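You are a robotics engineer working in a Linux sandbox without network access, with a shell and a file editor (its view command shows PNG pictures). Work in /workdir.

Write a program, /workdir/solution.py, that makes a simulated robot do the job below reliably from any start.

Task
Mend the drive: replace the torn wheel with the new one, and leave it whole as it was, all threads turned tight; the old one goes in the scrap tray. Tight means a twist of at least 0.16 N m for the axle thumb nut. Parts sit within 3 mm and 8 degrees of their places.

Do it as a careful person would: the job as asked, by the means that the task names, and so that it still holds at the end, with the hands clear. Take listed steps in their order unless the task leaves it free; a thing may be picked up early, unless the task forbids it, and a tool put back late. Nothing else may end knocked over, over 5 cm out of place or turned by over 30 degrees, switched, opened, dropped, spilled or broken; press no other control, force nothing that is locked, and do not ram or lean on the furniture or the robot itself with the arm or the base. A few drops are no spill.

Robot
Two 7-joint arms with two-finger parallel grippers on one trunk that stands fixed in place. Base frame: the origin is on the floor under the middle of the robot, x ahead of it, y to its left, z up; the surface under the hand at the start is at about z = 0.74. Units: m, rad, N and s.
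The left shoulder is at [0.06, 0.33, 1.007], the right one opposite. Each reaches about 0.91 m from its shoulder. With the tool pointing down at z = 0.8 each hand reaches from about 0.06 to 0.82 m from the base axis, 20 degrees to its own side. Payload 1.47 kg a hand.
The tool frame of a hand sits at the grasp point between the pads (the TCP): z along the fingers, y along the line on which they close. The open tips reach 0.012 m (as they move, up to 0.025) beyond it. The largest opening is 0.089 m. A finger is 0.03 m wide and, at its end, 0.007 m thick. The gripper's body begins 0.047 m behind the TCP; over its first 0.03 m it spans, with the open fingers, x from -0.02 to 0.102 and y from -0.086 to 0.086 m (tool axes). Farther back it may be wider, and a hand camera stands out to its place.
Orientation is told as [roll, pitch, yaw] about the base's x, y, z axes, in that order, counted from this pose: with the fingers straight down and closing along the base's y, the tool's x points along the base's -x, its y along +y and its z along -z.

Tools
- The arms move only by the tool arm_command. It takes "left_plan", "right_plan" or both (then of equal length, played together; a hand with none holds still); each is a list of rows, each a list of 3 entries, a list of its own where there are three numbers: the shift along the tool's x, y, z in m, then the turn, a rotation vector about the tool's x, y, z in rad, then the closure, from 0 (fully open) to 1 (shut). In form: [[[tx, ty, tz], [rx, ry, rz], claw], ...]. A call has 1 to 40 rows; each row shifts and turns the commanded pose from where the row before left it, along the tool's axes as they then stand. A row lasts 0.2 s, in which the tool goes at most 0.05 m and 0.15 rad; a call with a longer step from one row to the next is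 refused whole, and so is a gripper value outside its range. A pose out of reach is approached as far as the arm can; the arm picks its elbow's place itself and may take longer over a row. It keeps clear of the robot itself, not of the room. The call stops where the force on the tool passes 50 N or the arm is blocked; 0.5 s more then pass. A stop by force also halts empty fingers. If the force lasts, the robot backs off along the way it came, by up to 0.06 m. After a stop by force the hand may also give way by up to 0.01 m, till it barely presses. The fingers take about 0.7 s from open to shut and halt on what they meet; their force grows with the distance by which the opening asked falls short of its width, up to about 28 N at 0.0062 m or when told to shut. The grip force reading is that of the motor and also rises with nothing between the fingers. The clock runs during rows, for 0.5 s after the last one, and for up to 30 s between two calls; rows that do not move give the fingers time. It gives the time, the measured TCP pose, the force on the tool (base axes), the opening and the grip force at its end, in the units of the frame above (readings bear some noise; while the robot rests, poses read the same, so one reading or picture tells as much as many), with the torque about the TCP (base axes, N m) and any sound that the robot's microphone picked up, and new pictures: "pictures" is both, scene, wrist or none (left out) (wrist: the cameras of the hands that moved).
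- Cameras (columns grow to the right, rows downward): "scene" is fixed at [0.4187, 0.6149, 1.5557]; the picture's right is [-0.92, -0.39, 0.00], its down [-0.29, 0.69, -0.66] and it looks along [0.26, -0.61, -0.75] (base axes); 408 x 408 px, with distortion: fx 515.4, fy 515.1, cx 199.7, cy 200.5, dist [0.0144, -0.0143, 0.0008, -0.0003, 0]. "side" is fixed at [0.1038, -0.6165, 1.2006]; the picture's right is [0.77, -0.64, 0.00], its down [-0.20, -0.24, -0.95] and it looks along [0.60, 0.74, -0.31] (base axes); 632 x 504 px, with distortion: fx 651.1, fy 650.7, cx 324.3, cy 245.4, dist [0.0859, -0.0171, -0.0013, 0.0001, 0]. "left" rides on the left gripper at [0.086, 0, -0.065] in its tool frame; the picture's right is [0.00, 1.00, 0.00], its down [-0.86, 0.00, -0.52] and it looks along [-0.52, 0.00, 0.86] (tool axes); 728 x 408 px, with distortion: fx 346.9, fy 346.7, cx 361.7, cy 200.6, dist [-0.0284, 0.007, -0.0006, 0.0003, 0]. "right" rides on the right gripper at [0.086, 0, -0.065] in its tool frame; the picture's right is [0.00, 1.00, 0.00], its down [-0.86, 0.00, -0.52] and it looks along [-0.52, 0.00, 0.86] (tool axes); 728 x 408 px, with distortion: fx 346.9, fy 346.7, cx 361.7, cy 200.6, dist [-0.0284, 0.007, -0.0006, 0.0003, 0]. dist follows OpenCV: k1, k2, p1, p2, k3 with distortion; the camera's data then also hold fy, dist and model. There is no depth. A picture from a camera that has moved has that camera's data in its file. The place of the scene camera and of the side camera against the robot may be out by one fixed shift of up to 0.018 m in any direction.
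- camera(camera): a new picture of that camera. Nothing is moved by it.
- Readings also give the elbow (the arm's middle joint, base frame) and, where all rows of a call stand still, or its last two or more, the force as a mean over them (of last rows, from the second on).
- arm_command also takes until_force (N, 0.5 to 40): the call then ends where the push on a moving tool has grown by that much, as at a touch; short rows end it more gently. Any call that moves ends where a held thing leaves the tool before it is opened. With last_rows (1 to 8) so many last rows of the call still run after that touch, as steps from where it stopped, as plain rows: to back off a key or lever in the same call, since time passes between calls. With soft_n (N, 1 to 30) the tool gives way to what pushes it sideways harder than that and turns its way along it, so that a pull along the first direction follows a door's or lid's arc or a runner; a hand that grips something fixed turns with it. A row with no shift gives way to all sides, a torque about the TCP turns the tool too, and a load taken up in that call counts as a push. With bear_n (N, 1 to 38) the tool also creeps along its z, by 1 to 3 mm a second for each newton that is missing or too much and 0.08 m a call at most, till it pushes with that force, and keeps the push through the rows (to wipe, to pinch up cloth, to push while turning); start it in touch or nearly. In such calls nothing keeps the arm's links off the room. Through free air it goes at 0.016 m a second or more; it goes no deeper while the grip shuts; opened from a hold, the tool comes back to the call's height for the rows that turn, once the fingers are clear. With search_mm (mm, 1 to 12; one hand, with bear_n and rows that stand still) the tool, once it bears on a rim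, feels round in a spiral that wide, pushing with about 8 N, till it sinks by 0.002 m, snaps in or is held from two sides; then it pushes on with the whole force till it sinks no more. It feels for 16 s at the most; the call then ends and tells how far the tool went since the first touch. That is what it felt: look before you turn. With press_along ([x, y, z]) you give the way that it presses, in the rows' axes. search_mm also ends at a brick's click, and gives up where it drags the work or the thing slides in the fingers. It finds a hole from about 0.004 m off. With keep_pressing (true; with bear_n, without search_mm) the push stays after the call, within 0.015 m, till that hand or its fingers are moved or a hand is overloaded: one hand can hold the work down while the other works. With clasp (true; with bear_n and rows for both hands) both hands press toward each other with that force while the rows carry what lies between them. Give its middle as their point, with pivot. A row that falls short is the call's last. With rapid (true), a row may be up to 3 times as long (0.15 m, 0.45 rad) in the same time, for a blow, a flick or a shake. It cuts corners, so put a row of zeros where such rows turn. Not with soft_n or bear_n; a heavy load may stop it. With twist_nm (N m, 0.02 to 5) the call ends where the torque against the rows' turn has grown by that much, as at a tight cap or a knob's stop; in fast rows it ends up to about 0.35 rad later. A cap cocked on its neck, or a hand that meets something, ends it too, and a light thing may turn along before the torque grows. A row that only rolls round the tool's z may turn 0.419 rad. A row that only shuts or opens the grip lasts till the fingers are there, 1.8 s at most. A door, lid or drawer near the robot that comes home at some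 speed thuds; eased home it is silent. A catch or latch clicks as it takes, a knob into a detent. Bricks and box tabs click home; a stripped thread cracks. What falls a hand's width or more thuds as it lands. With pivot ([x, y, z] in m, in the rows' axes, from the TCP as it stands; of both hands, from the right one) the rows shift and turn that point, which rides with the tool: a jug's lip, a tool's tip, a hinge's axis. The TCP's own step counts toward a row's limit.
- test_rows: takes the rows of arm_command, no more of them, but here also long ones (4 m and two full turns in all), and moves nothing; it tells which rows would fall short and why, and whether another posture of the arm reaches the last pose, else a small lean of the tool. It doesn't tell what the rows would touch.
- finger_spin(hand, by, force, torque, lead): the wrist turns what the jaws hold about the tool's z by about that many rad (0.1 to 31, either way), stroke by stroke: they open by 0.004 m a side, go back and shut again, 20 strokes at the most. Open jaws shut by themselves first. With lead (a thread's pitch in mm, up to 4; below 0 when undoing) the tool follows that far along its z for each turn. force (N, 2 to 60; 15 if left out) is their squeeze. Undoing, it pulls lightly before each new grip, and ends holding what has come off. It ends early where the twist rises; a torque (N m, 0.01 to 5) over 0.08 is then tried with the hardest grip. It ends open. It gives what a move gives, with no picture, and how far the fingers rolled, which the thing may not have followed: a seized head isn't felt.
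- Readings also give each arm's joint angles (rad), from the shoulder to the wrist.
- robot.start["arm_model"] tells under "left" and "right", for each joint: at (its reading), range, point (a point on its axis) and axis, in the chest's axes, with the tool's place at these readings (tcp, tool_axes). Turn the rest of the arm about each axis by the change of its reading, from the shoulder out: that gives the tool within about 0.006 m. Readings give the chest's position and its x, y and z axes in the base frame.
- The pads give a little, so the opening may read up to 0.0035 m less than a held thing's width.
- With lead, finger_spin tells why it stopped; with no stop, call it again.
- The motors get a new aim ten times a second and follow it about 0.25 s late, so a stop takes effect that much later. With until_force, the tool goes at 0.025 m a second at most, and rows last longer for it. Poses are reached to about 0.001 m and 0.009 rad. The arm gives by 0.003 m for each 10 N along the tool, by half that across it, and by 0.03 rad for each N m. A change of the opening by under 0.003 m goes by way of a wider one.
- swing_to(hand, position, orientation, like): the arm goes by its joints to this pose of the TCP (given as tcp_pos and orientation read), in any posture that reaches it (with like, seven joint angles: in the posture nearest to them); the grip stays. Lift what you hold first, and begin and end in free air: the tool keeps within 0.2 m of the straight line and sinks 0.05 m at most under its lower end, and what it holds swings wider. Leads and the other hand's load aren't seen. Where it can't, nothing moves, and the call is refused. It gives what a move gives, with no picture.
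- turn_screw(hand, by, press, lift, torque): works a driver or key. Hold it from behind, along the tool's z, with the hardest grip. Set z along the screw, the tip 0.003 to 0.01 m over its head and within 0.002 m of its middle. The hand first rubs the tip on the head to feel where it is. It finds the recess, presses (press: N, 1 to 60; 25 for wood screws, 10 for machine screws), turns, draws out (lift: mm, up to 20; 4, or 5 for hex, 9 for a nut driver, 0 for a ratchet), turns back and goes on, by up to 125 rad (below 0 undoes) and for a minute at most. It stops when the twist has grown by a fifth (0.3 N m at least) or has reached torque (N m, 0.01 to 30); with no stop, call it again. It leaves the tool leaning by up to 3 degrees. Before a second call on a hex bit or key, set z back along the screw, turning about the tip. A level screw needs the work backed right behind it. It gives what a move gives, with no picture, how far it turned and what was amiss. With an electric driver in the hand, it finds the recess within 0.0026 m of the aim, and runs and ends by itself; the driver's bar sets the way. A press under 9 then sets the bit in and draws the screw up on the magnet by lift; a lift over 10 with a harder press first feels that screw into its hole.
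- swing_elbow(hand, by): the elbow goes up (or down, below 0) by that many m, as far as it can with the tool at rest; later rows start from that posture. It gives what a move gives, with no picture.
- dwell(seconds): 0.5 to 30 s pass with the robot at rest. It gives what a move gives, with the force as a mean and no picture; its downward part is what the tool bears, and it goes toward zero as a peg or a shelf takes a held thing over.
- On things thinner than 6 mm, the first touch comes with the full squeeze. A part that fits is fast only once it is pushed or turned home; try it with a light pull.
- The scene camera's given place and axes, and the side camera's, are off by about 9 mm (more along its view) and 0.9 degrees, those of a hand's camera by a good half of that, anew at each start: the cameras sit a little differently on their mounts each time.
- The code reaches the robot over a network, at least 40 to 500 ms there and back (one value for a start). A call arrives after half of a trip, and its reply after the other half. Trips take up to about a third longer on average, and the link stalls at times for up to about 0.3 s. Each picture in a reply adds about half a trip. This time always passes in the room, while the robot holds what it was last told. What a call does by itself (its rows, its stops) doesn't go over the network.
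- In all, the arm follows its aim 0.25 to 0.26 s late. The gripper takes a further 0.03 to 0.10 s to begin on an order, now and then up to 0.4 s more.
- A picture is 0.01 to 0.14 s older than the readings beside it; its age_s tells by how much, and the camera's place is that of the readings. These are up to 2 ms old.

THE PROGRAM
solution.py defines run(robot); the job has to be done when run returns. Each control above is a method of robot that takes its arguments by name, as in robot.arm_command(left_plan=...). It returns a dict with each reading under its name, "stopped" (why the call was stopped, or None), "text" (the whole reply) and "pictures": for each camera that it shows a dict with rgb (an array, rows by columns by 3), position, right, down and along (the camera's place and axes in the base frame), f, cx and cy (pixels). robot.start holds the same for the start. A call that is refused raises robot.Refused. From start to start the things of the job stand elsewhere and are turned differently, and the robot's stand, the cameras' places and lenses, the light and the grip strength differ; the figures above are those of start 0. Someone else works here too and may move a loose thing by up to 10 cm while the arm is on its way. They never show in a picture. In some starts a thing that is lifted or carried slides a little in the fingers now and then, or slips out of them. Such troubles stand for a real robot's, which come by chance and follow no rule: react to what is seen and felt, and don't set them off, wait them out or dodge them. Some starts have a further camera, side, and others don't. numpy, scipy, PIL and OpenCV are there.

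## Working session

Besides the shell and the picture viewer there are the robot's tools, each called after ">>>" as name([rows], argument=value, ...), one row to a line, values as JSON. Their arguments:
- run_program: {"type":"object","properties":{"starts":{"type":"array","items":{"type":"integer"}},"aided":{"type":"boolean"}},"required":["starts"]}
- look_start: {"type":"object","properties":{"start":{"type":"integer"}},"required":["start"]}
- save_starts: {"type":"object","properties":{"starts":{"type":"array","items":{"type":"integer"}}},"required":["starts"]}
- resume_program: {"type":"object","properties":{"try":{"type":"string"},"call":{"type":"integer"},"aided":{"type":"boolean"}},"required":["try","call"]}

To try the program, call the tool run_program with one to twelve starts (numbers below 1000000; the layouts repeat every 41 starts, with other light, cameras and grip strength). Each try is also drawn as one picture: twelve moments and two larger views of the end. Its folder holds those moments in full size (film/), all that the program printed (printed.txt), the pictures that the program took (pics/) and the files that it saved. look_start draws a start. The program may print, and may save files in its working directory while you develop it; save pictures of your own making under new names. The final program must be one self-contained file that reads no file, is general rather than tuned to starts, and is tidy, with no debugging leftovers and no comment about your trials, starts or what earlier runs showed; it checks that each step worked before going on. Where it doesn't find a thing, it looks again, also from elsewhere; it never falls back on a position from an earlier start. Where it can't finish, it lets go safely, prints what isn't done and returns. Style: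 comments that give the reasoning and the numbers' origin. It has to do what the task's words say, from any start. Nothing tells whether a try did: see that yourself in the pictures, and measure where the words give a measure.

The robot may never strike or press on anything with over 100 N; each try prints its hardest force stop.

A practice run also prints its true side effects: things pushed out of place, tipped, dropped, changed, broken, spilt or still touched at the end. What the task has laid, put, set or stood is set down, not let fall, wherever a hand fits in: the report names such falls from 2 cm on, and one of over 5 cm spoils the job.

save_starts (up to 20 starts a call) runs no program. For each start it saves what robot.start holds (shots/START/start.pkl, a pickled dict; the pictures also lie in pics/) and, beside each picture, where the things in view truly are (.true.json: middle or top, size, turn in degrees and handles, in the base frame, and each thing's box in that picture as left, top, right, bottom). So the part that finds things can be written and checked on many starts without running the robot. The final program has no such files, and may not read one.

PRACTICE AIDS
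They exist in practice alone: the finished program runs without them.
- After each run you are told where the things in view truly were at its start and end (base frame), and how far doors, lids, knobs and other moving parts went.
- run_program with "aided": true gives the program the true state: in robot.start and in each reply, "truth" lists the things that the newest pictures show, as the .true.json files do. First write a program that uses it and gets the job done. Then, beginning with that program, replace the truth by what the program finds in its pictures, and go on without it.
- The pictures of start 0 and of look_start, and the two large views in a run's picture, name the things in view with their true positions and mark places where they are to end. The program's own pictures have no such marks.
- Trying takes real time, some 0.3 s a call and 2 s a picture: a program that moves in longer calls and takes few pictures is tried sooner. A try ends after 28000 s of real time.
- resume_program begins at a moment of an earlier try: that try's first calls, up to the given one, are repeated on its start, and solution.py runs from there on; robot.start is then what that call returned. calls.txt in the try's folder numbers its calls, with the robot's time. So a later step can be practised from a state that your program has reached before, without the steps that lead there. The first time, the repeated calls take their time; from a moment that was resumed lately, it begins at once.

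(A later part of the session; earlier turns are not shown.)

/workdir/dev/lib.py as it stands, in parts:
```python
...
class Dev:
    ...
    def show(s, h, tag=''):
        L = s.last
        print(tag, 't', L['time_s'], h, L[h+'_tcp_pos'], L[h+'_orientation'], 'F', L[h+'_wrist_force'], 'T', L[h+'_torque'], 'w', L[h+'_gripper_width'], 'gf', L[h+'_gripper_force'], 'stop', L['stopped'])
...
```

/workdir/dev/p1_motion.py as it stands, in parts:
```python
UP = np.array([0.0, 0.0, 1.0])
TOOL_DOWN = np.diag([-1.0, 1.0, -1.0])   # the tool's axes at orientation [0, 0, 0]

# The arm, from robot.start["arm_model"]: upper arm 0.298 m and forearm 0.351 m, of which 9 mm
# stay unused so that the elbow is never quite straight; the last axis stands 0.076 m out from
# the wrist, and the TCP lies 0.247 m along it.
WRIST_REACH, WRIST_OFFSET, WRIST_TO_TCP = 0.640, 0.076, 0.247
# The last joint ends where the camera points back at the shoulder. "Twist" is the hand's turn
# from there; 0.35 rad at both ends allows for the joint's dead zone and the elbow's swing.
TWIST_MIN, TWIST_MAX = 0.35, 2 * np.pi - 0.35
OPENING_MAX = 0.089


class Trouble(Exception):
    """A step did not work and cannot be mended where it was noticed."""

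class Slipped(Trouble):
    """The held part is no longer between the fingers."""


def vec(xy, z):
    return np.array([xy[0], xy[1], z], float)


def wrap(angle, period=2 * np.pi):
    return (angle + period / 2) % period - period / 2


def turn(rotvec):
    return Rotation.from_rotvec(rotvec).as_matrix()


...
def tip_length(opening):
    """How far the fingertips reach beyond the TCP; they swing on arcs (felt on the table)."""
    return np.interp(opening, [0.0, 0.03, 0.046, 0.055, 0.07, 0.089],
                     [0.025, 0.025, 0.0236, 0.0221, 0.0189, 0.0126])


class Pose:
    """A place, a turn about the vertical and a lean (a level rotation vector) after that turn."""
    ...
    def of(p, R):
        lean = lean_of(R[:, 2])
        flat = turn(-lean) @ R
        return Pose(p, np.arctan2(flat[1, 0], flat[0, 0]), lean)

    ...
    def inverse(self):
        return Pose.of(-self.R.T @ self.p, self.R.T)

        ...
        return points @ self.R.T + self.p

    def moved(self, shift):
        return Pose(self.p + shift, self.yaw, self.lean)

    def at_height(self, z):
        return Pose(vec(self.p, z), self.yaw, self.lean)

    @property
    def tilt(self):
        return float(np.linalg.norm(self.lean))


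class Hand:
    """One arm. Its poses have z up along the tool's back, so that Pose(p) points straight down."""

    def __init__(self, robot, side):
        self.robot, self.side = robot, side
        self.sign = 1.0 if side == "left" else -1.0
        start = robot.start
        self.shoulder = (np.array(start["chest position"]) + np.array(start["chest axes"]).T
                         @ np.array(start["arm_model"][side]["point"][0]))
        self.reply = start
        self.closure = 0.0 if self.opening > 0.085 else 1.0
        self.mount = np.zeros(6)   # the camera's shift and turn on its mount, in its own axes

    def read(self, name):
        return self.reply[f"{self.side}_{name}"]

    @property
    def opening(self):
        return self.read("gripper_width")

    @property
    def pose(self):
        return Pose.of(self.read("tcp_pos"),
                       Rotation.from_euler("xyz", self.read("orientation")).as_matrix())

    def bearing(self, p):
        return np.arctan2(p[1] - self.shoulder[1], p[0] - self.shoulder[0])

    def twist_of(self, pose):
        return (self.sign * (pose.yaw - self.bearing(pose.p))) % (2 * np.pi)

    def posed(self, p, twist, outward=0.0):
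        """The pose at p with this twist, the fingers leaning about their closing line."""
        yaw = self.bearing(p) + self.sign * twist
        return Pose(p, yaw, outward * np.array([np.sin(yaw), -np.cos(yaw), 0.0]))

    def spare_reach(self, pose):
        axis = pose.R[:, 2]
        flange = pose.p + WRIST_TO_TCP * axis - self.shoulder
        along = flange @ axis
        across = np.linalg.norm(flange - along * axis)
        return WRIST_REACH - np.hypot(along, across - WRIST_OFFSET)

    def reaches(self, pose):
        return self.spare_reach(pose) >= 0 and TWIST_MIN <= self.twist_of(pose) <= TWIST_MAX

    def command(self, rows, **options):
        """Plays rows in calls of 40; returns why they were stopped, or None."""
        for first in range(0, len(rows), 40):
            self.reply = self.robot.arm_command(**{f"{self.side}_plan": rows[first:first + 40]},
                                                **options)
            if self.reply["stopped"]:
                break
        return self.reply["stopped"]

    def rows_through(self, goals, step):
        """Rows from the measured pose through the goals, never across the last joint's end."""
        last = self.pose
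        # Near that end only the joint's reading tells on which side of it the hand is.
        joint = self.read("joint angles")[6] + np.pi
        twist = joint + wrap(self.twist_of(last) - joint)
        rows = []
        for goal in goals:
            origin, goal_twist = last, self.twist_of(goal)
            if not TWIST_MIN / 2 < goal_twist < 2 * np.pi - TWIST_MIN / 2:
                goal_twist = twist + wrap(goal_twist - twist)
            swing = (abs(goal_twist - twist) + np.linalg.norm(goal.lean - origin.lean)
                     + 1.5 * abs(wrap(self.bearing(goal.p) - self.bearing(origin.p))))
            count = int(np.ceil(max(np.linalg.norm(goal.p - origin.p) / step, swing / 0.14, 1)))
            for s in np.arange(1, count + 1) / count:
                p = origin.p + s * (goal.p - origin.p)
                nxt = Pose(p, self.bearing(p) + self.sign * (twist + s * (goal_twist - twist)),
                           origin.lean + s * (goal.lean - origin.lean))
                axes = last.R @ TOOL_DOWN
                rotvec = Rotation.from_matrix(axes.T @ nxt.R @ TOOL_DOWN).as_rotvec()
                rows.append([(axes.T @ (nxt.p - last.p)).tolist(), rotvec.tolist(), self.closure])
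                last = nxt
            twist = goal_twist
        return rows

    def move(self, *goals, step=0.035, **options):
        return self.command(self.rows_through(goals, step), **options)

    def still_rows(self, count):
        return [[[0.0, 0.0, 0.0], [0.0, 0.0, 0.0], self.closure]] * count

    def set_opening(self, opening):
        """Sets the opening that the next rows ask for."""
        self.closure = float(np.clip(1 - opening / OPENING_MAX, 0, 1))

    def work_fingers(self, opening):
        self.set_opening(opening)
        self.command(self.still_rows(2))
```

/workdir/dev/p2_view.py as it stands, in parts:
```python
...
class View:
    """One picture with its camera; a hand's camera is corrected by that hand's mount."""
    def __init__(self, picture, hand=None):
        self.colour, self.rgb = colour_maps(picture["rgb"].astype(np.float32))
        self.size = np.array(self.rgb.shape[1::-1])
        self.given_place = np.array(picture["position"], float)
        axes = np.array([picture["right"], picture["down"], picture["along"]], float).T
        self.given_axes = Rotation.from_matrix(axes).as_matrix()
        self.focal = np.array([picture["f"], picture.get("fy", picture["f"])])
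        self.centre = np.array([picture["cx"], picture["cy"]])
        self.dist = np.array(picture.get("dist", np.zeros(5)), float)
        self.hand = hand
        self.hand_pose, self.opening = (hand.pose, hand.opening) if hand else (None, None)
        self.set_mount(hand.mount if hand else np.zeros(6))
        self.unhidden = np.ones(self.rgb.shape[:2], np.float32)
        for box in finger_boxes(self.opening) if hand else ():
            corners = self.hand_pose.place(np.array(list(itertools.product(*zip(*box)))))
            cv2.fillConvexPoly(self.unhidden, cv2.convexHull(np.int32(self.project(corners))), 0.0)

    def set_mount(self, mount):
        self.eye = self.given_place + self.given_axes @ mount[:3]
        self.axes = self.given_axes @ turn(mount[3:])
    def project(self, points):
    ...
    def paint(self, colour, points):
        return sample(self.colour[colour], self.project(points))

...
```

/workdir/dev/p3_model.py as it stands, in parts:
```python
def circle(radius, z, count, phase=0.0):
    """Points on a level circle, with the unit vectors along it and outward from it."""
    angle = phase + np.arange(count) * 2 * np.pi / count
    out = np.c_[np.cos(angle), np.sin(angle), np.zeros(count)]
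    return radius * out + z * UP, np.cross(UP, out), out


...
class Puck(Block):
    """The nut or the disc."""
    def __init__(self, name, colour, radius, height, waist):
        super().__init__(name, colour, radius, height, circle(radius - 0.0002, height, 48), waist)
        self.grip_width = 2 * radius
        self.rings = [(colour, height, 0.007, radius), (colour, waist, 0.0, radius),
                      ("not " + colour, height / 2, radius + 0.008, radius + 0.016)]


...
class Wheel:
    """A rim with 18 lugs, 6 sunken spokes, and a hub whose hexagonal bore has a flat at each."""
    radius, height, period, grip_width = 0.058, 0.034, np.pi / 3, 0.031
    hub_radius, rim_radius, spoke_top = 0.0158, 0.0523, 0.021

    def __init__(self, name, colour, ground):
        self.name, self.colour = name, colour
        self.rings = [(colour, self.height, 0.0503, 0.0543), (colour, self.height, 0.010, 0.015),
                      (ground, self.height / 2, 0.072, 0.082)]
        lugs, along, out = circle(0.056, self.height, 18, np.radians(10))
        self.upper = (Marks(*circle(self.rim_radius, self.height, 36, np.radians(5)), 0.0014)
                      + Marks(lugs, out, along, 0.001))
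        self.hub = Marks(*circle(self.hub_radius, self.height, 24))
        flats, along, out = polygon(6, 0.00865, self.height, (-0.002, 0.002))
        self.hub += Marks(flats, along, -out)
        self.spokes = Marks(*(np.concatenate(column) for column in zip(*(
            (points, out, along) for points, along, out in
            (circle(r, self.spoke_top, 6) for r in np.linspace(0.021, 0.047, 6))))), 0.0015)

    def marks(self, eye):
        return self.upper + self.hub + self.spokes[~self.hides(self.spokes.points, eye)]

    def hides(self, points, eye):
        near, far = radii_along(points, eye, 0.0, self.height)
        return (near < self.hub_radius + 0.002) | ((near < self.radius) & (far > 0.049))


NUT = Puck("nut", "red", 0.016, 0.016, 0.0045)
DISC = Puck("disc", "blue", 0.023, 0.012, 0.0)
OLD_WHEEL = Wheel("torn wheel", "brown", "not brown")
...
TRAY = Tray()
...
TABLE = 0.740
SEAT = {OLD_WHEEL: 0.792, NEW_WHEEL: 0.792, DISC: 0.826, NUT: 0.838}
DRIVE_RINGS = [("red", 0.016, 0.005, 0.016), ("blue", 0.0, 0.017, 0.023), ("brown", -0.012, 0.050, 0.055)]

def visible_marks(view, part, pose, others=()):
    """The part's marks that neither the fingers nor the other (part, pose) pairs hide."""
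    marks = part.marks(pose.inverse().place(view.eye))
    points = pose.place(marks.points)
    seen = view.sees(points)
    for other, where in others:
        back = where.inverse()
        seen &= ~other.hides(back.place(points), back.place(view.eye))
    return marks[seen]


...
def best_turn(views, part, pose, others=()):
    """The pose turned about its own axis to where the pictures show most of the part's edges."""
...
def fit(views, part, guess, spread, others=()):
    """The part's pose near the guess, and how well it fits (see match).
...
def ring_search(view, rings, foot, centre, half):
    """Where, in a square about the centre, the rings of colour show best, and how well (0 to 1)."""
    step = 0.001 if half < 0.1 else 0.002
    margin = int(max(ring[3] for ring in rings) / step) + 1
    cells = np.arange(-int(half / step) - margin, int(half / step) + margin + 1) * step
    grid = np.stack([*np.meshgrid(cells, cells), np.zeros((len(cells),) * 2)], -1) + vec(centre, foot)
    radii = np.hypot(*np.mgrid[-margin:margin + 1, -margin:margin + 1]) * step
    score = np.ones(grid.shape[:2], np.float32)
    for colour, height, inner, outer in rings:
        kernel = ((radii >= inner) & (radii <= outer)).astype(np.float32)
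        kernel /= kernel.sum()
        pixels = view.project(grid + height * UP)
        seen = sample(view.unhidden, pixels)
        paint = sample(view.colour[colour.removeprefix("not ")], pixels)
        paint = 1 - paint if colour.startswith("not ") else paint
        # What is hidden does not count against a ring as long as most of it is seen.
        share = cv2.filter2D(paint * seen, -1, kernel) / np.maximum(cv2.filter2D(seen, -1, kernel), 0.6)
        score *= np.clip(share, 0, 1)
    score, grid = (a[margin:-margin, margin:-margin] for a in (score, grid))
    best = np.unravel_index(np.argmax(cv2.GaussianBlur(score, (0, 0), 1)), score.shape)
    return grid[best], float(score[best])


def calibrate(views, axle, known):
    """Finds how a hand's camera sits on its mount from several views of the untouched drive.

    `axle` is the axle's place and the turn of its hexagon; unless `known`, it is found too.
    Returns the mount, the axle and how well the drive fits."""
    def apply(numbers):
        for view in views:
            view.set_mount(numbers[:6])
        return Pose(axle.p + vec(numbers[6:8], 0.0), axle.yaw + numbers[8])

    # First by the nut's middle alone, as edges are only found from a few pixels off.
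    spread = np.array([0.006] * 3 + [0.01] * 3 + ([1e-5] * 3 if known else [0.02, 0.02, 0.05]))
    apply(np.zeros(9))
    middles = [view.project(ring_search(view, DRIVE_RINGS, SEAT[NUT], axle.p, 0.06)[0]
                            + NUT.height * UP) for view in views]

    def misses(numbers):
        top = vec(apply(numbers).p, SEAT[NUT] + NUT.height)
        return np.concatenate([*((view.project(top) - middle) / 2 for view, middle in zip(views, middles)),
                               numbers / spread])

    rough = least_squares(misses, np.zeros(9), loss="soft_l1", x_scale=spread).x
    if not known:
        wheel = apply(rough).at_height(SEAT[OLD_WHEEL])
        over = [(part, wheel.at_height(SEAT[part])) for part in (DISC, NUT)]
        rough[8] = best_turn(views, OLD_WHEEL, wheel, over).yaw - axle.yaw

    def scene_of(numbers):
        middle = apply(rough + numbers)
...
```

```bash
cd /workdir/dev
python3 - <<'E'
s=open('p3_model.py').read()
s=s.replace('circle(radius - 0.0002, height, 48)','circle(radius, height, 48)')
s=s.replace('''NUT = Puck("nut", "red", 0.016, 0.016, 0.0045)
DISC = Puck("disc", "blue", 0.023, 0.012, 0.0)''','''NUT = Puck("nut", "red", 0.0157, 0.016, 0.0047)
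DISC = Puck("disc", "blue", 0.0229, 0.012, 0.0005)''')
s=s.replace('''        self.grip_width = 2 * radius
''','''        # The fingertips end 2 mm over the foot, so that the puck lands before they do.
        self.grip_width, self.tips_at = 2 * radius, 0.002
''')
s=s.replace('''    hub_radius, rim_radius, spoke_top = 0.0158, 0.0523, 0.021
''','''    hub_radius, rim_radius, spoke_top = 0.0158, 0.0523, 0.021
    tips_at = spoke_top + 0.002   # a finger is too wide to go between two spokes at the hub
''')
s=s.replace('''    """Where, in a square about the centre, the rings of colour show best, and how well (0 to 1)."""
    step = 0.001 if half < 0.1 else 0.002''','''    """Up to three places in a square about the centre at which the rings of colour show.

    The best comes first. A true place scores 0.5 to 1, and less only where much is hidden."""
    step = 0.001 if half < 0.1 else 0.002''')
s=s.replace('''    score, grid = (a[margin:-margin, margin:-margin] for a in (score, grid))
    best = np.unravel_index(np.argmax(cv2.GaussianBlur(score, (0, 0), 1)), score.shape)
    return grid[best], float(score[best])
''','''    score, grid = (a[margin:-margin, margin:-margin] for a in (cv2.GaussianBlur(score, (0, 0), 0.7), grid))
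    places = []
    while len(places) < 3 and score.max() > 0.2:
        places.append(grid[np.unravel_index(np.argmax(score), score.shape)])
        score[np.linalg.norm(grid - places[-1], axis=-1) < 0.03] = 0
    return places
''')
s=s.replace('''    spread = np.array([0.006] * 3 + [0.01] * 3 + ([1e-5] * 3 if known else [0.02, 0.02, 0.05]))
    apply(np.zeros(9))
    middles = [view.project(ring_search(view, DRIVE_RINGS, SEAT[NUT], axle.p, 0.06)[0]
                            + NUT.height * UP) for view in views]

    def misses(numbers):
        top = vec(apply(numbers).p, SEAT[NUT] + NUT.height)
        return np.concatenate([*((view.project(top) - middle) / 2 for view, middle in zip(views, middles)),
                               numbers / spread])
''','''    spread = np.array([0.006] * 3 + [0.01] * 3 + ([1e-4, 1e-4, 0.005] if known else [0.02, 0.02, 0.05]))
    apply(np.zeros(9))
    middles = [(view, view.project(place + NUT.height * UP)) for view in views
               for place in ring_search(view, DRIVE_RINGS, SEAT[NUT], axle.p, 0.06)[:1]]

    def misses(numbers):
        top = vec(apply(numbers).p, SEAT[NUT] + NUT.height)
        return np.concatenate([*((view.project(top) - middle) / 2 for view, middle in middles),
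                               numbers / spread])
''')
s=s.replace('''

def calibrate(views''','''

def spot(view, part, foot, centre, half, others=()):
    """The pose of a part that stands at the height `foot` in a square about the centre, or None."""
    for place in ring_search(view, part.rings, foot, centre, half):
        pose = Pose(place)
        if isinstance(part, Wheel):
            pose, _ = fit([view], part, pose, [*RESTING[:5], 1e-5], others)
        if part.period:
            pose = best_turn([view], part, pose, others)
        pose, share = fit([view], part, pose, RESTING, others)
        if share > GOOD_FIT:
            return pose
    return None


def calibrate(views''')
s=s.replace('''

def visible_marks(''','''
# How far a part may be from a guess: shifts along (m) and turns about (rad) its x, y and z.
RESTING = (0.005, 0.005, 0.0002, 0.003, 0.003, 0.05)
ON_AXLE = (0.0003, 0.0003, 0.006, 0.01, 0.01, 0.05)
HELD = (0.003, 0.003, 0.004, 0.04, 0.04, 0.05)
GOOD_FIT = 0.55   # a right pose fits to 0.7 and more, a wrong one to 0.4 at most


def visible_marks(''')
open('p3_model.py','w').write(s)

s=open('p2_view.py').read()
s=s.replace('''cv2.convexHull(np.int32(self.project(corners))), 0.0)
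''','''cv2.convexHull(np.int32(self.project(corners))), 0.0)
        if hand and hand.part:
            self.unhidden *= 1 - self.colour[hand.part.colour]
''')
open('p2_view.py','w').write(s)

s=open('p1_motion.py').read()
a=s.index('class Hand:')
s=s[:a].replace('''WRIST_REACH, WRIST_OFFSET, WRIST_TO_TCP = 0.640, 0.076, 0.247''','''WRIST_REACH, WRIST_OFFSET, WRIST_TO_TCP = 0.647, 0.076, 0.247''').replace('of which 9 mm','of which 2 mm')
s=s.replace('''0.35 rad at both ends allows for the joint's dead zone and the elbow's swing.
TWIST_MIN, TWIST_MAX = 0.35, 2 * np.pi - 0.35
OPENING_MAX = 0.089
''','''0.5 rad at both ends allows for the joint's dead zone and the elbow's swing.
TWIST_MIN, TWIST_MAX = 0.5, 2 * np.pi - 0.5
OPENING_MAX = 0.089
CRUISE = 0.92   # at this height of the TCP a held wheel passes 0.018 m over the nut
''')
s=s.replace('''class Slipped(Trouble):
    """The held part is no longer between the fingers."""
''','''class Setback(Trouble):
    """A part is not where it was believed to be; it has to be found and taken up anew."""
''')
s=s.replace('''    @property
    def tilt(self):''','''    @property
    def own_lean(self):
        return turn(-UP * self.yaw) @ self.lean

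    @property
    def tilt(self):''')
s=s.replace('''def turn(rotvec):''','''def apart(a, b):
    """The level distance between two places."""
    return float(np.hypot(a[0] - b[0], a[1] - b[1]))


def turn(rotvec):''')
s+='''class Hand:
    """One arm. Its poses have z up along the tool's back, so that Pose(p) points straight down."""

    def __init__(self, robot, side):
        self.robot, self.side = robot, side
        self.sign = 1.0 if side == "left" else -1.0
        start = robot.start
        self.shoulder = (np.array(start["chest position"]) + np.array(start["chest axes"]).T
                         @ np.array(start["arm_model"][side]["point"][0]))
        self.reply = start
        self.closure = 0.0
        self.mount = np.zeros(6)   # the camera's shift and turn on its mount, in its own axes
        self.part, self.hold = None, None   # what it holds, and that part's pose in the hand
        self.home = self.posed([0.50, self.sign * 0.50, 1.0], 0.8)

    def read(self, name):
        return self.reply[f"{self.side}_{name}"]

    @property
    def opening(self):
        return self.read("gripper_width")

    @property
    def pose(self):
        return Pose.of(self.read("tcp_pos"),
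                       Rotation.from_euler("xyz", self.read("orientation")).as_matrix())

    @property
    def part_pose(self):
        return self.pose @ self.hold

    def bearing(self, p):
        return np.arctan2(p[1] - self.shoulder[1], p[0] - self.shoulder[0])

    def twist_of(self, pose):
        return (self.sign * (pose.yaw - self.bearing(pose.p))) % (2 * np.pi)

    @property
    def twist(self):
        """Near the last joint's end only its reading tells on which side of it the hand is."""
        joint = self.read("joint angles")[6] + np.pi
        return joint + wrap(self.twist_of(self.pose) - joint)

    def posed(self, p, twist, outward=0.0):
        """The pose at p with this twist, the fingers leaning away from the shoulder."""
        bearing = self.bearing(p)
        return Pose(p, bearing + self.sign * twist,
                    outward * np.array([np.sin(bearing), -np.cos(bearing), 0.0]))

    def spare_reach(self, pose):
        axis = pose.R[:, 2]
        flange = pose.p + WRIST_TO_TCP * axis - self.shoulder
        along = flange @ axis
        across = np.linalg.norm(flange - along * axis)
        return WRIST_REACH - np.hypot(along, across - WRIST_OFFSET)

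    def reaches(self, pose):
        return self.spare_reach(pose) >= 0 and TWIST_MIN <= self.twist_of(pose) <= TWIST_MAX

    def over(self, pose, height=CRUISE):
        """The pose lifted to a height, and drawn toward the shoulder if the reach demands it."""
        pose = pose.at_height(max(height, pose.p[2]))
        back = vec(self.shoulder - pose.p, 0.0) / apart(self.shoulder, pose.p)
        while self.spare_reach(pose) < 0.002:
            pose = pose.moved(0.002 * back)
        return pose

    def command(self, rows, **options):
        """Plays rows in calls of 40; returns why they were stopped, or None."""
        for first in range(0, len(rows), 40):
            self.reply = self.robot.arm_command(**{f"{self.side}_plan": rows[first:first + 40]},
                                                **options)
            if self.reply["stopped"]:
                break
        # The opening reads up to 0.0035 m less than a held part's width.
        if self.part and self.opening < self.part.grip_width - 0.006:
            self.lose_part()
        return self.reply["stopped"]

    def lose_part(self):
        name, self.part = self.part.name, None
        raise Setback(f"the {name} slipped out of the fingers")

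    def rows_through(self, goals, step):
        """Rows from the measured pose through the goals, never across the last joint's end."""
        last, twist, rows = self.pose, self.twist, []
        for goal in goals:
            origin, goal_twist = last, self.twist_of(goal)
            if abs(wrap(goal_twist - twist)) < 0.2:
                goal_twist = twist + wrap(goal_twist - twist)
            swing = (abs(goal_twist - twist) + np.linalg.norm(goal.own_lean - origin.own_lean)
                     + 1.5 * abs(wrap(self.bearing(goal.p) - self.bearing(origin.p))))
            count = int(np.ceil(max(np.linalg.norm(goal.p - origin.p) / step, swing / 0.14, 1)))
            for s in np.arange(1, count + 1) / count:
                p = origin.p + s * (goal.p - origin.p)
                yaw = self.bearing(p) + self.sign * (twist + s * (goal_twist - twist))
                # The lean turns with the hand, so that a part held aslant stays level.
                lean = origin.own_lean + s * (goal.own_lean - origin.own_lean)
                nxt = Pose(p, yaw, turn(UP * yaw) @ lean)
                axes = last.R @ TOOL_DOWN
                rotvec = Rotation.from_matrix(axes.T @ nxt.R @ TOOL_DOWN).as_rotvec()
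                rows.append([(axes.T @ (nxt.p - last.p)).tolist(), rotvec.tolist(), self.closure])
                last = nxt
            twist = goal_twist
        return rows

    def still_rows(self, count):
        return [[[0.0, 0.0, 0.0], [0.0, 0.0, 0.0], self.closure]] * count

    def move(self, *goals, step=0.03):
        """A move through free air; the rows of rest at its end let the arm come to a stand."""
        stopped = self.command(self.rows_through(goals, step) + self.still_rows(2))
        if stopped:
            raise Setback(f"the {self.side} arm was stopped: {stopped}")

    def feel(self, goal, force):
        """A slow move that ends at a touch; tells whether there was one."""
        return bool(self.command(self.rows_through([goal], 0.004), until_force=force))

    def settle(self, goal):
        """Moves there and takes out the millimetre or so that the arm leaves."""
        for _ in range(3):
            self.move(goal, step=0.01)
            if np.linalg.norm(self.pose.p - goal.p) < 0.0007:
                break

    def rise(self):
        if self.pose.p[2] < CRUISE - 0.01:
            self.move(self.over(self.pose), step=0.02)

    def travel(self, goal):
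        """Goes to a pose by way of the cruising height."""
        self.rise()
        self.move(self.over(goal))
        if goal.p[2] < CRUISE:
            self.move(goal, step=0.02)

    def retire(self):
        """Goes out of the other arm's way, and into a posture far from the joints' ends.

        Rows near the trunk can leave the upper arm rolled over, which later costs reach."""
        self.rise()
        if self.pose.p[2] < self.home.p[2] - 0.02:
            self.move(self.home)
        posture = [-self.sign * self.bearing(self.home.p), 0.3, 0.0, 1.7, 0.0, 1.15,
                   self.twist_of(self.home) - np.pi]
        if np.abs(np.array(self.read("joint angles")) - posture).max() > 0.7:
            try:
                self.reply = self.robot.swing_to(hand=self.side, position=self.home.p.tolist(),
                                                 orientation=[0.0, 0.0, self.home.yaw], like=posture)
            except self.robot.Refused:
                pass
        if apart(self.pose.p, self.home.p) > 0.02:
            self.move(self.home)

    def set_opening(self, opening):
        """Sets the opening that the next rows ask for."""
        self.closure = float(np.clip(1 - opening / OPENING_MAX, 0, 1))

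    def work_fingers(self, opening):
        self.set_opening(opening)
        self.command(self.still_rows(2))

    def look(self):
        self.command(self.still_rows(1), pictures="wrist")
        return View(self.reply["pictures"][self.side], self)
'''
open('p1_motion.py','w').write(s)
E
cat > p4_job.py <<'E'


STUD_TOP = 0.852
NUT_START = SEAT[NUT] + 0.008   # the nut sinks this far onto the stud before its thread takes
PITCH = 1.25                    # mm
TIGHTEN_TO = 0.26               # N m: the 0.16 asked, and four times the torque reading's noise
TRAY_FLOOR = TABLE + 0.004
FINGER_GAP = 0.016              # how much wider than a part the fingers open for it
MAT_MIDDLE, MAT_HALF = (0.6, 0.0), 0.56

# Where the drive is to lie in the hand's axes, and the twist, for the camera's calibration:
# from all round and from near and far, so that the mount's shift and turn can be told apart.
CALIBRATION_VIEWS = [((0.0, 0.0, -0.085), 0.6), ((0.03, 0.055, -0.10), 1.3),
                     ((-0.03, -0.05, -0.07), 2.2), ((0.0, 0.0, -0.05), 3.3),
                     ((0.01, 0.0, -0.15), 1.7)]
# Poses (x, y to the hand's own side, twist) from which the hands' cameras cover the mat.
LOOKOUTS = [(0.46, 0.04, 0.6), (0.52, 0.28, 0.6), (0.62, 0.10, 1.4), (0.54, 0.10, 3.3),
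            (0.60, 0.30, 4.6)]


def grip_in_part(part, yaw, lean):
    """The hand's pose in a part's axes when it grips it, leaning about the closing line."""
    pose = Pose(np.zeros(3), yaw, lean * np.array([np.sin(yaw), -np.cos(yaw), 0.0]))
    tips = part.tips_at + 0.015 * abs(np.sin(lean))   # a leaning finger's corner dips
    return pose.moved(tips * UP + tip_length(part.grip_width) * pose.R[:, 2])


def hand_outline(opening):
    """Points on the underside of the fingers, the gripper's body and the camera's stalk."""
    def slab(xs, ys, z):
        return np.array(list(itertools.product(xs, ys, [z])))

    tip, half, width = -tip_length(opening), opening / 2, (-0.015, 0.0, 0.015)
    return np.concatenate([slab(width, (-half - 0.008, -half, half, half + 0.008), tip),
                           slab(width, (-half - 0.022, half + 0.022), tip + 0.017),
                           slab(width, (-half - 0.04, half + 0.04), 0.025),
                           slab(np.linspace(-0.035, 0.035, 5), np.linspace(-0.088, 0.088, 11), 0.047),
                           slab(np.linspace(-0.11, -0.05, 5), (-0.03, -0.01, 0.01, 0.03), 0.047)])


class Job:
    """What is known of the scene, and the steps of the repair."""

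    def __init__(self, robot):
        self.robot = robot
        self.hands = [Hand(robot, "left"), Hand(robot, "right")]   # later: nearest to the drive first
        self.active = None
        self.axle = None   # its place, and the turn of its hexagon
        self.at = {}       # where each part was last seen

    def use(self, hand):
        """Only one hand at a time is over the work."""
        if self.active not in (None, hand):
            self.active.retire()
        self.active = hand
        return hand

    # Finding things

    def lookouts(self, first):
        """Pictures of the mat from one pose after another; a hand with a load looks alone."""
        hands = [first] if first.part else sorted(self.hands, key=lambda hand: hand is not first)
        for poses in (LOOKOUTS[:2], LOOKOUTS[2:]):
            for hand, (x, y, twist) in itertools.product(hands, poses):
                if not hand.part:
                    hand.set_opening(OPENING_MAX)
                self.use(hand).travel(hand.posed([x, hand.sign * y, 1.0], twist))
                yield hand.look()

    def find_drive(self):
        """A rough place is enough here; the hands' cameras give a better one than the fixed ones."""
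        pictures, sides = self.robot.start["pictures"], {hand.side: hand for hand in self.hands}
        views = [View(pictures[name], sides.get(name))
                 for name in sorted(pictures, key=lambda name: name not in sides)]
        for hand in self.hands:
            hand.retire()
        for view in itertools.chain(views, self.lookouts(self.hands[0])):
            for place in ring_search(view, DRIVE_RINGS, SEAT[NUT], MAT_MIDDLE, MAT_HALF):
                return place
        raise Trouble("no drive with a torn wheel is in sight")

    def calibration_views(self, hand):
        self.use(hand)
        nut = vec(self.axle.p, SEAT[NUT] + NUT.height / 2)
        for offset, twist in CALIBRATION_VIEWS:
            poses = (hand.posed(nut, twist, outward) for outward in np.arange(0.0, 0.5, 0.05))
            for pose in (pose.moved(-pose.R @ offset) for pose in poses):
                if hand.spare_reach(pose) > 0.01:
                    hand.move(pose)
                    yield hand.look()
                    break

    def measure_drive(self):
        """Calibrates both hands' cameras on the drive, and measures the axle with the nearer one."""
        self.axle = Pose(self.find_drive())
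        self.hands.sort(key=lambda hand: apart(hand.shoulder, self.axle.p))
        for hand in self.hands:
            views = []
            for _ in range(2):
                views += self.calibration_views(hand)
                hand.mount, axle, share = calibrate(views, self.axle, hand is not self.hands[0])
                if hand is self.hands[0]:
                    self.axle = axle
                if share > GOOD_FIT:
                    break
            else:
                raise Trouble(f"the {hand.side} camera does not show the drive as it should be")
        self.at = {part: self.axle.at_height(SEAT[part]) for part in (OLD_WHEEL, DISC, NUT)}

    def on_axle(self, part):
        return part in self.at and apart(self.at[part].p, self.axle.p) < 0.006

    def in_tray(self, part):
        inside = self.at[TRAY].inverse().place(self.at[part].p)
        return np.abs(inside[:2]).max() < 0.084 - part.radius

    def covering(self, part, hand):
        """The other parts that may stand between a hand's camera and this one."""
        others = [(other, pose) for other, pose in self.at.items() if other not in (part, hand.part)]
        return others + ([(hand.part, hand.part_pose)] if hand.part not in (None, part) else [])

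    def recognise(self, view, part, centre, half):
        """Looks for a part on the axle, on the table and in the tray; notes it if it is there."""
        others = self.covering(part, view.hand)
        known = self.at.get(part)
        pose = None
        if known is not None:
            on_axle = self.on_axle(part)
            guess = Pose(vec(self.axle.p, known.p[2]), known.yaw) if on_axle else known
            pose, share = fit([view], part, guess, ON_AXLE if on_axle else RESTING, others)
            if share < GOOD_FIT:
                pose = None
        for foot in (TABLE, TRAY_FLOOR)[:1 if part is TRAY else 2]:
            pose = pose or spot(view, part, foot, centre, half, others)
        if pose:
            self.at[part] = pose
        return pose is not None

    def search(self, part):
        """Looks for a part from where the hand is, then from all round."""
        hand = self.active
        hand.rise()
        for view in itertools.chain([hand.look()], self.lookouts(hand)):
            if self.recognise(view, part, MAT_MIDDLE, MAT_HALF):
                return
        raise Trouble(f"the {part.name} is nowhere to be seen")

    def confirm(self, hand, part, within):
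        """Measures a part anew from close by; it must be where it was believed to be."""
        before = self.at[part]
        if not self.recognise(hand.look(), part, before.p, 0.14):
            raise Setback(f"the {part.name} is not where it was")
        if apart(self.at[part].p, before.p) > within:
            raise Setback(f"the {part.name} has moved")

    def measure_hold(self, hand):
        """Measures how the part lies in the fingers, in which it may have slid."""
        view, part, best = hand.look(), hand.part, (None, 0.0)
        for drop in (0.0, 0.004, 0.008, -0.004, 0.012):
            found = fit([view], part, hand.part_pose.moved(-drop * UP), HELD)
            best = max(best, found, key=lambda entry: entry[1])
            if best[1] > 0.7:
                break
        if best[1] > GOOD_FIT - 0.1:
            hand.hold = hand.pose.inverse() @ best[0]

    # Choosing poses

    def posts(self, but):
        """Everything near the table as upright cylinders: rows of x, y, radius and top."""
        rows = [[*self.axle.p[:2], 0.085, TABLE + 0.012], [*self.axle.p[:2], 0.035, SEAT[OLD_WHEEL]],
                [*self.axle.p[:2], 0.012, STUD_TOP]]
        for part, pose in self.at.items():
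            if part is TRAY:
                rows += [[x, y, 0.012, z] for x, y, z in pose.place(TRAY.outline[0])]
            elif part is not but:
                rows.append([*pose.p[:2], part.radius, pose.p[2] + part.height])
        return np.array(rows)

    def clearance(self, points, but):
        posts = self.posts(but)
        beside = np.linalg.norm(points[:, None, :2] - posts[:, :2], axis=-1) - posts[:, 2]
        return np.maximum(beside, points[:, None, 2] - posts[:, 3]).min()

    def best_pose(self, hand, part, poses):
        """Of these poses for gripping or setting down a part the easiest one, or None."""
        best, lowest = None, np.inf
        outline = hand_outline(part.grip_width + FINGER_GAP)
        for pose in poses:
            at_axle = apart(pose.p, self.axle.p) < 0.02
            # On the axle a part has to go straight up till it is off the stud.
            lift = STUD_TOP + 0.003 - SEAT[part] if at_axle else 0.03
            spare = hand.spare_reach(pose.moved(lift * UP))
            if spare < 0 or not hand.reaches(pose):
                continue
            room = 0.02 if at_axle else min(self.clearance(pose.place(outline), part), 0.02)
            twist = hand.twist_of(pose)
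            # Upright, clear and well within reach; then the camera on the robot's side, where
            # no card stands; then little turning.
            cost = (8 * pose.tilt - 60 * room + 80 * max(0.012 - spare, 0.0)
                    - 0.3 * np.cos(twist) + 0.1 * abs(twist - hand.twist))
            if room > 0.001 and cost < lowest:
                best, lowest = pose, cost
        return best

    def grip_pose(self, hand, part, pose):
        """The hub has twelve flats, and the pads should meet two of them squarely."""
        leans = [0.0] if apart(pose.p, self.axle.p) < 0.02 else np.arange(-0.5, 0.51, 0.1)
        return self.best_pose(hand, part, (pose @ grip_in_part(part, yaw, lean)
                                           for lean in leans for yaw in np.arange(12) * np.pi / 6))

    def release_pose(self, hand, part, hold, goal):
        """The hand's pose that brings a part, held like this, to the goal; or None."""
        count = 6 if part.period and apart(goal.p, self.axle.p) < 0.02 else 18
        back = hold.inverse()
        return self.best_pose(hand, part, (goal @ Pose(np.zeros(3), yaw) @ back
                                           for yaw in np.arange(count) * 2 * np.pi / count))

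    def free_place(self, hand, part, hold, taker):
        """A place on the bare mat where the hand can set the part down and the taker get it."""
        room = part.radius + 0.035
        cells = np.array(list(itertools.product(np.arange(0.36, 0.76, 0.02),
                                                np.arange(-0.48, 0.49, 0.02), [TABLE])))
        patch = np.concatenate([circle(r, 0.0, 24)[0] for r in np.linspace(0.01, room, 5)])
        green = np.zeros((len(cells), len(patch)), bool)
        # Near the drive, for a short way; not nearer than 0.48 m to the shoulder if it can be
        # helped, since the arm is cramped there.
        order = np.argsort([apart(cell, self.axle.p) + 2 * max(0.48 - apart(cell, taker.shoulder), 0)
                            for cell in cells])
        for view in self.lookouts(hand):
            green |= view.paint("green", cells[:, None] + patch) > 0.5
            for index in order[green.all(1)[order]]:
                goal = Pose(cells[index])
                if (apart(goal.p, self.axle.p) > 0.11 + part.radius
                        and apart(goal.p, taker.shoulder) < 0.66
                        and self.clearance(goal.place(patch), part) > 0
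                        and self.release_pose(hand, part, hold, goal)):
                    return goal
        raise Trouble(f"there is no free place for the {part.name}")

    def route(self, part, goal):
        """The hand that is to take a part next and where to: the goal, or a place on the way.

        No goal stands for any free place on the mat."""
        to_axle = goal is not None and apart(goal.p, self.axle.p) < 0.02
        grips = [(hand, self.grip_pose(hand, part, self.at[part])) for hand in self.hands]
        holds = [(hand, grip.inverse() @ self.at[part]) for hand, grip in grips if grip]
        if not holds:
            raise Trouble(f"neither hand can get at the {part.name}")
        holds.sort(key=lambda entry: round(entry[1].tilt, 1))
        taker = self.hands[0]
        if goal is not None:
            for hand, hold in holds:
                # Only the nearer hand, and upright, works on the axle.
                fit_for_axle = hand is self.hands[0] and hold.tilt < 0.01
                if (fit_for_axle or not to_axle) and self.release_pose(hand, part, hold, goal):
                    return hand, goal
            taker = min(self.hands, key=lambda hand: apart(hand.shoulder, goal.p))
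        hand, hold = holds[0]
        return hand, self.free_place(hand, part, hold, taker)

    # Handling

    def approach(self, hand, part):
        """Brings the open fingers round a part, with a look from above and one from close by."""
        def grip():
            pose = self.grip_pose(hand, part, self.at[part])
            if pose is None:
                raise Setback(f"the {hand.side} hand cannot get at the {part.name}")
            return pose

        hand.set_opening(OPENING_MAX)
        self.use(hand).travel(hand.over(grip()))
        self.confirm(hand, part, 0.015)
        in_part = self.at[part].inverse() @ grip()
        hand.set_opening(part.grip_width + FINGER_GAP)
        above = (part.height - part.tips_at + 0.012) * UP
        hand.travel((self.at[part] @ in_part).moved(above))
        self.confirm(hand, part, 0.005)
        hand.settle((self.at[part] @ in_part).moved(above))
        if hand.feel(self.at[part] @ in_part, 6) and hand.pose.p[2] > (self.at[part] @ in_part).p[2] + 0.003:
            raise Setback(f"the fingers met something on their way to the {part.name}")

    def take(self, hand, part):
        self.approach(hand, part)
        hand.work_fingers(0.0)
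        if abs(hand.opening - part.grip_width) > 0.004:
            hand.work_fingers(part.grip_width + FINGER_GAP)
            raise Setback(f"the fingers did not close on the {part.name}")
        hand.part, hand.hold = part, hand.pose.inverse() @ self.at[part]
        self.lift(hand)

    def lift(self, hand):
        """Straight up and gently till the part is off the stud, then to the cruising height."""
        if apart(hand.part_pose.p, self.axle.p) < 0.01:
            for _ in range(3):
                rise = STUD_TOP + 0.003 - hand.part_pose.p[2]
                if rise < 0.002 or not hand.feel(hand.pose.moved(rise * UP), 10):
                    break
            else:
                self.release(hand)
                raise Setback("a part sticks on the axle")
        hand.rise()

    def release(self, hand):
        part = hand.part
        self.at[part], hand.part = hand.part_pose, None
        hand.work_fingers(part.grip_width + FINGER_GAP)
        hand.rise()

    def hover(self, hand, goal, height):
        """Holds the part over the goal, its foot at this height, as it now lies in the fingers.

        Returns the goal, turned as the part is."""
        pose = self.release_pose(hand, hand.part, hand.hold, goal)
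        if pose is None:
            raise Trouble(f"the {hand.part.name} cannot be brought to its place")
        goal = pose @ hand.hold
        hand.travel(hand.over(pose))
        self.measure_hold(hand)
        return goal

    def set_down(self, hand, goal, floor):
        """Lowers the part till it is felt to stand on the floor, and lets go."""
        def at_height(z):
            return goal.at_height(z) @ hand.hold.inverse()

        hand.move(at_height(floor + 0.035), step=0.02)
        touched = hand.feel(at_height(floor - 0.008), 3)
        self.measure_hold(hand)
        if hand.part_pose.p[2] > floor + 0.006:
            hand.rise()
            return False
        self.release(hand)
        self.at[hand.part or self.last] = goal.at_height(floor)
        return True
E
```

```text
(no output)
```

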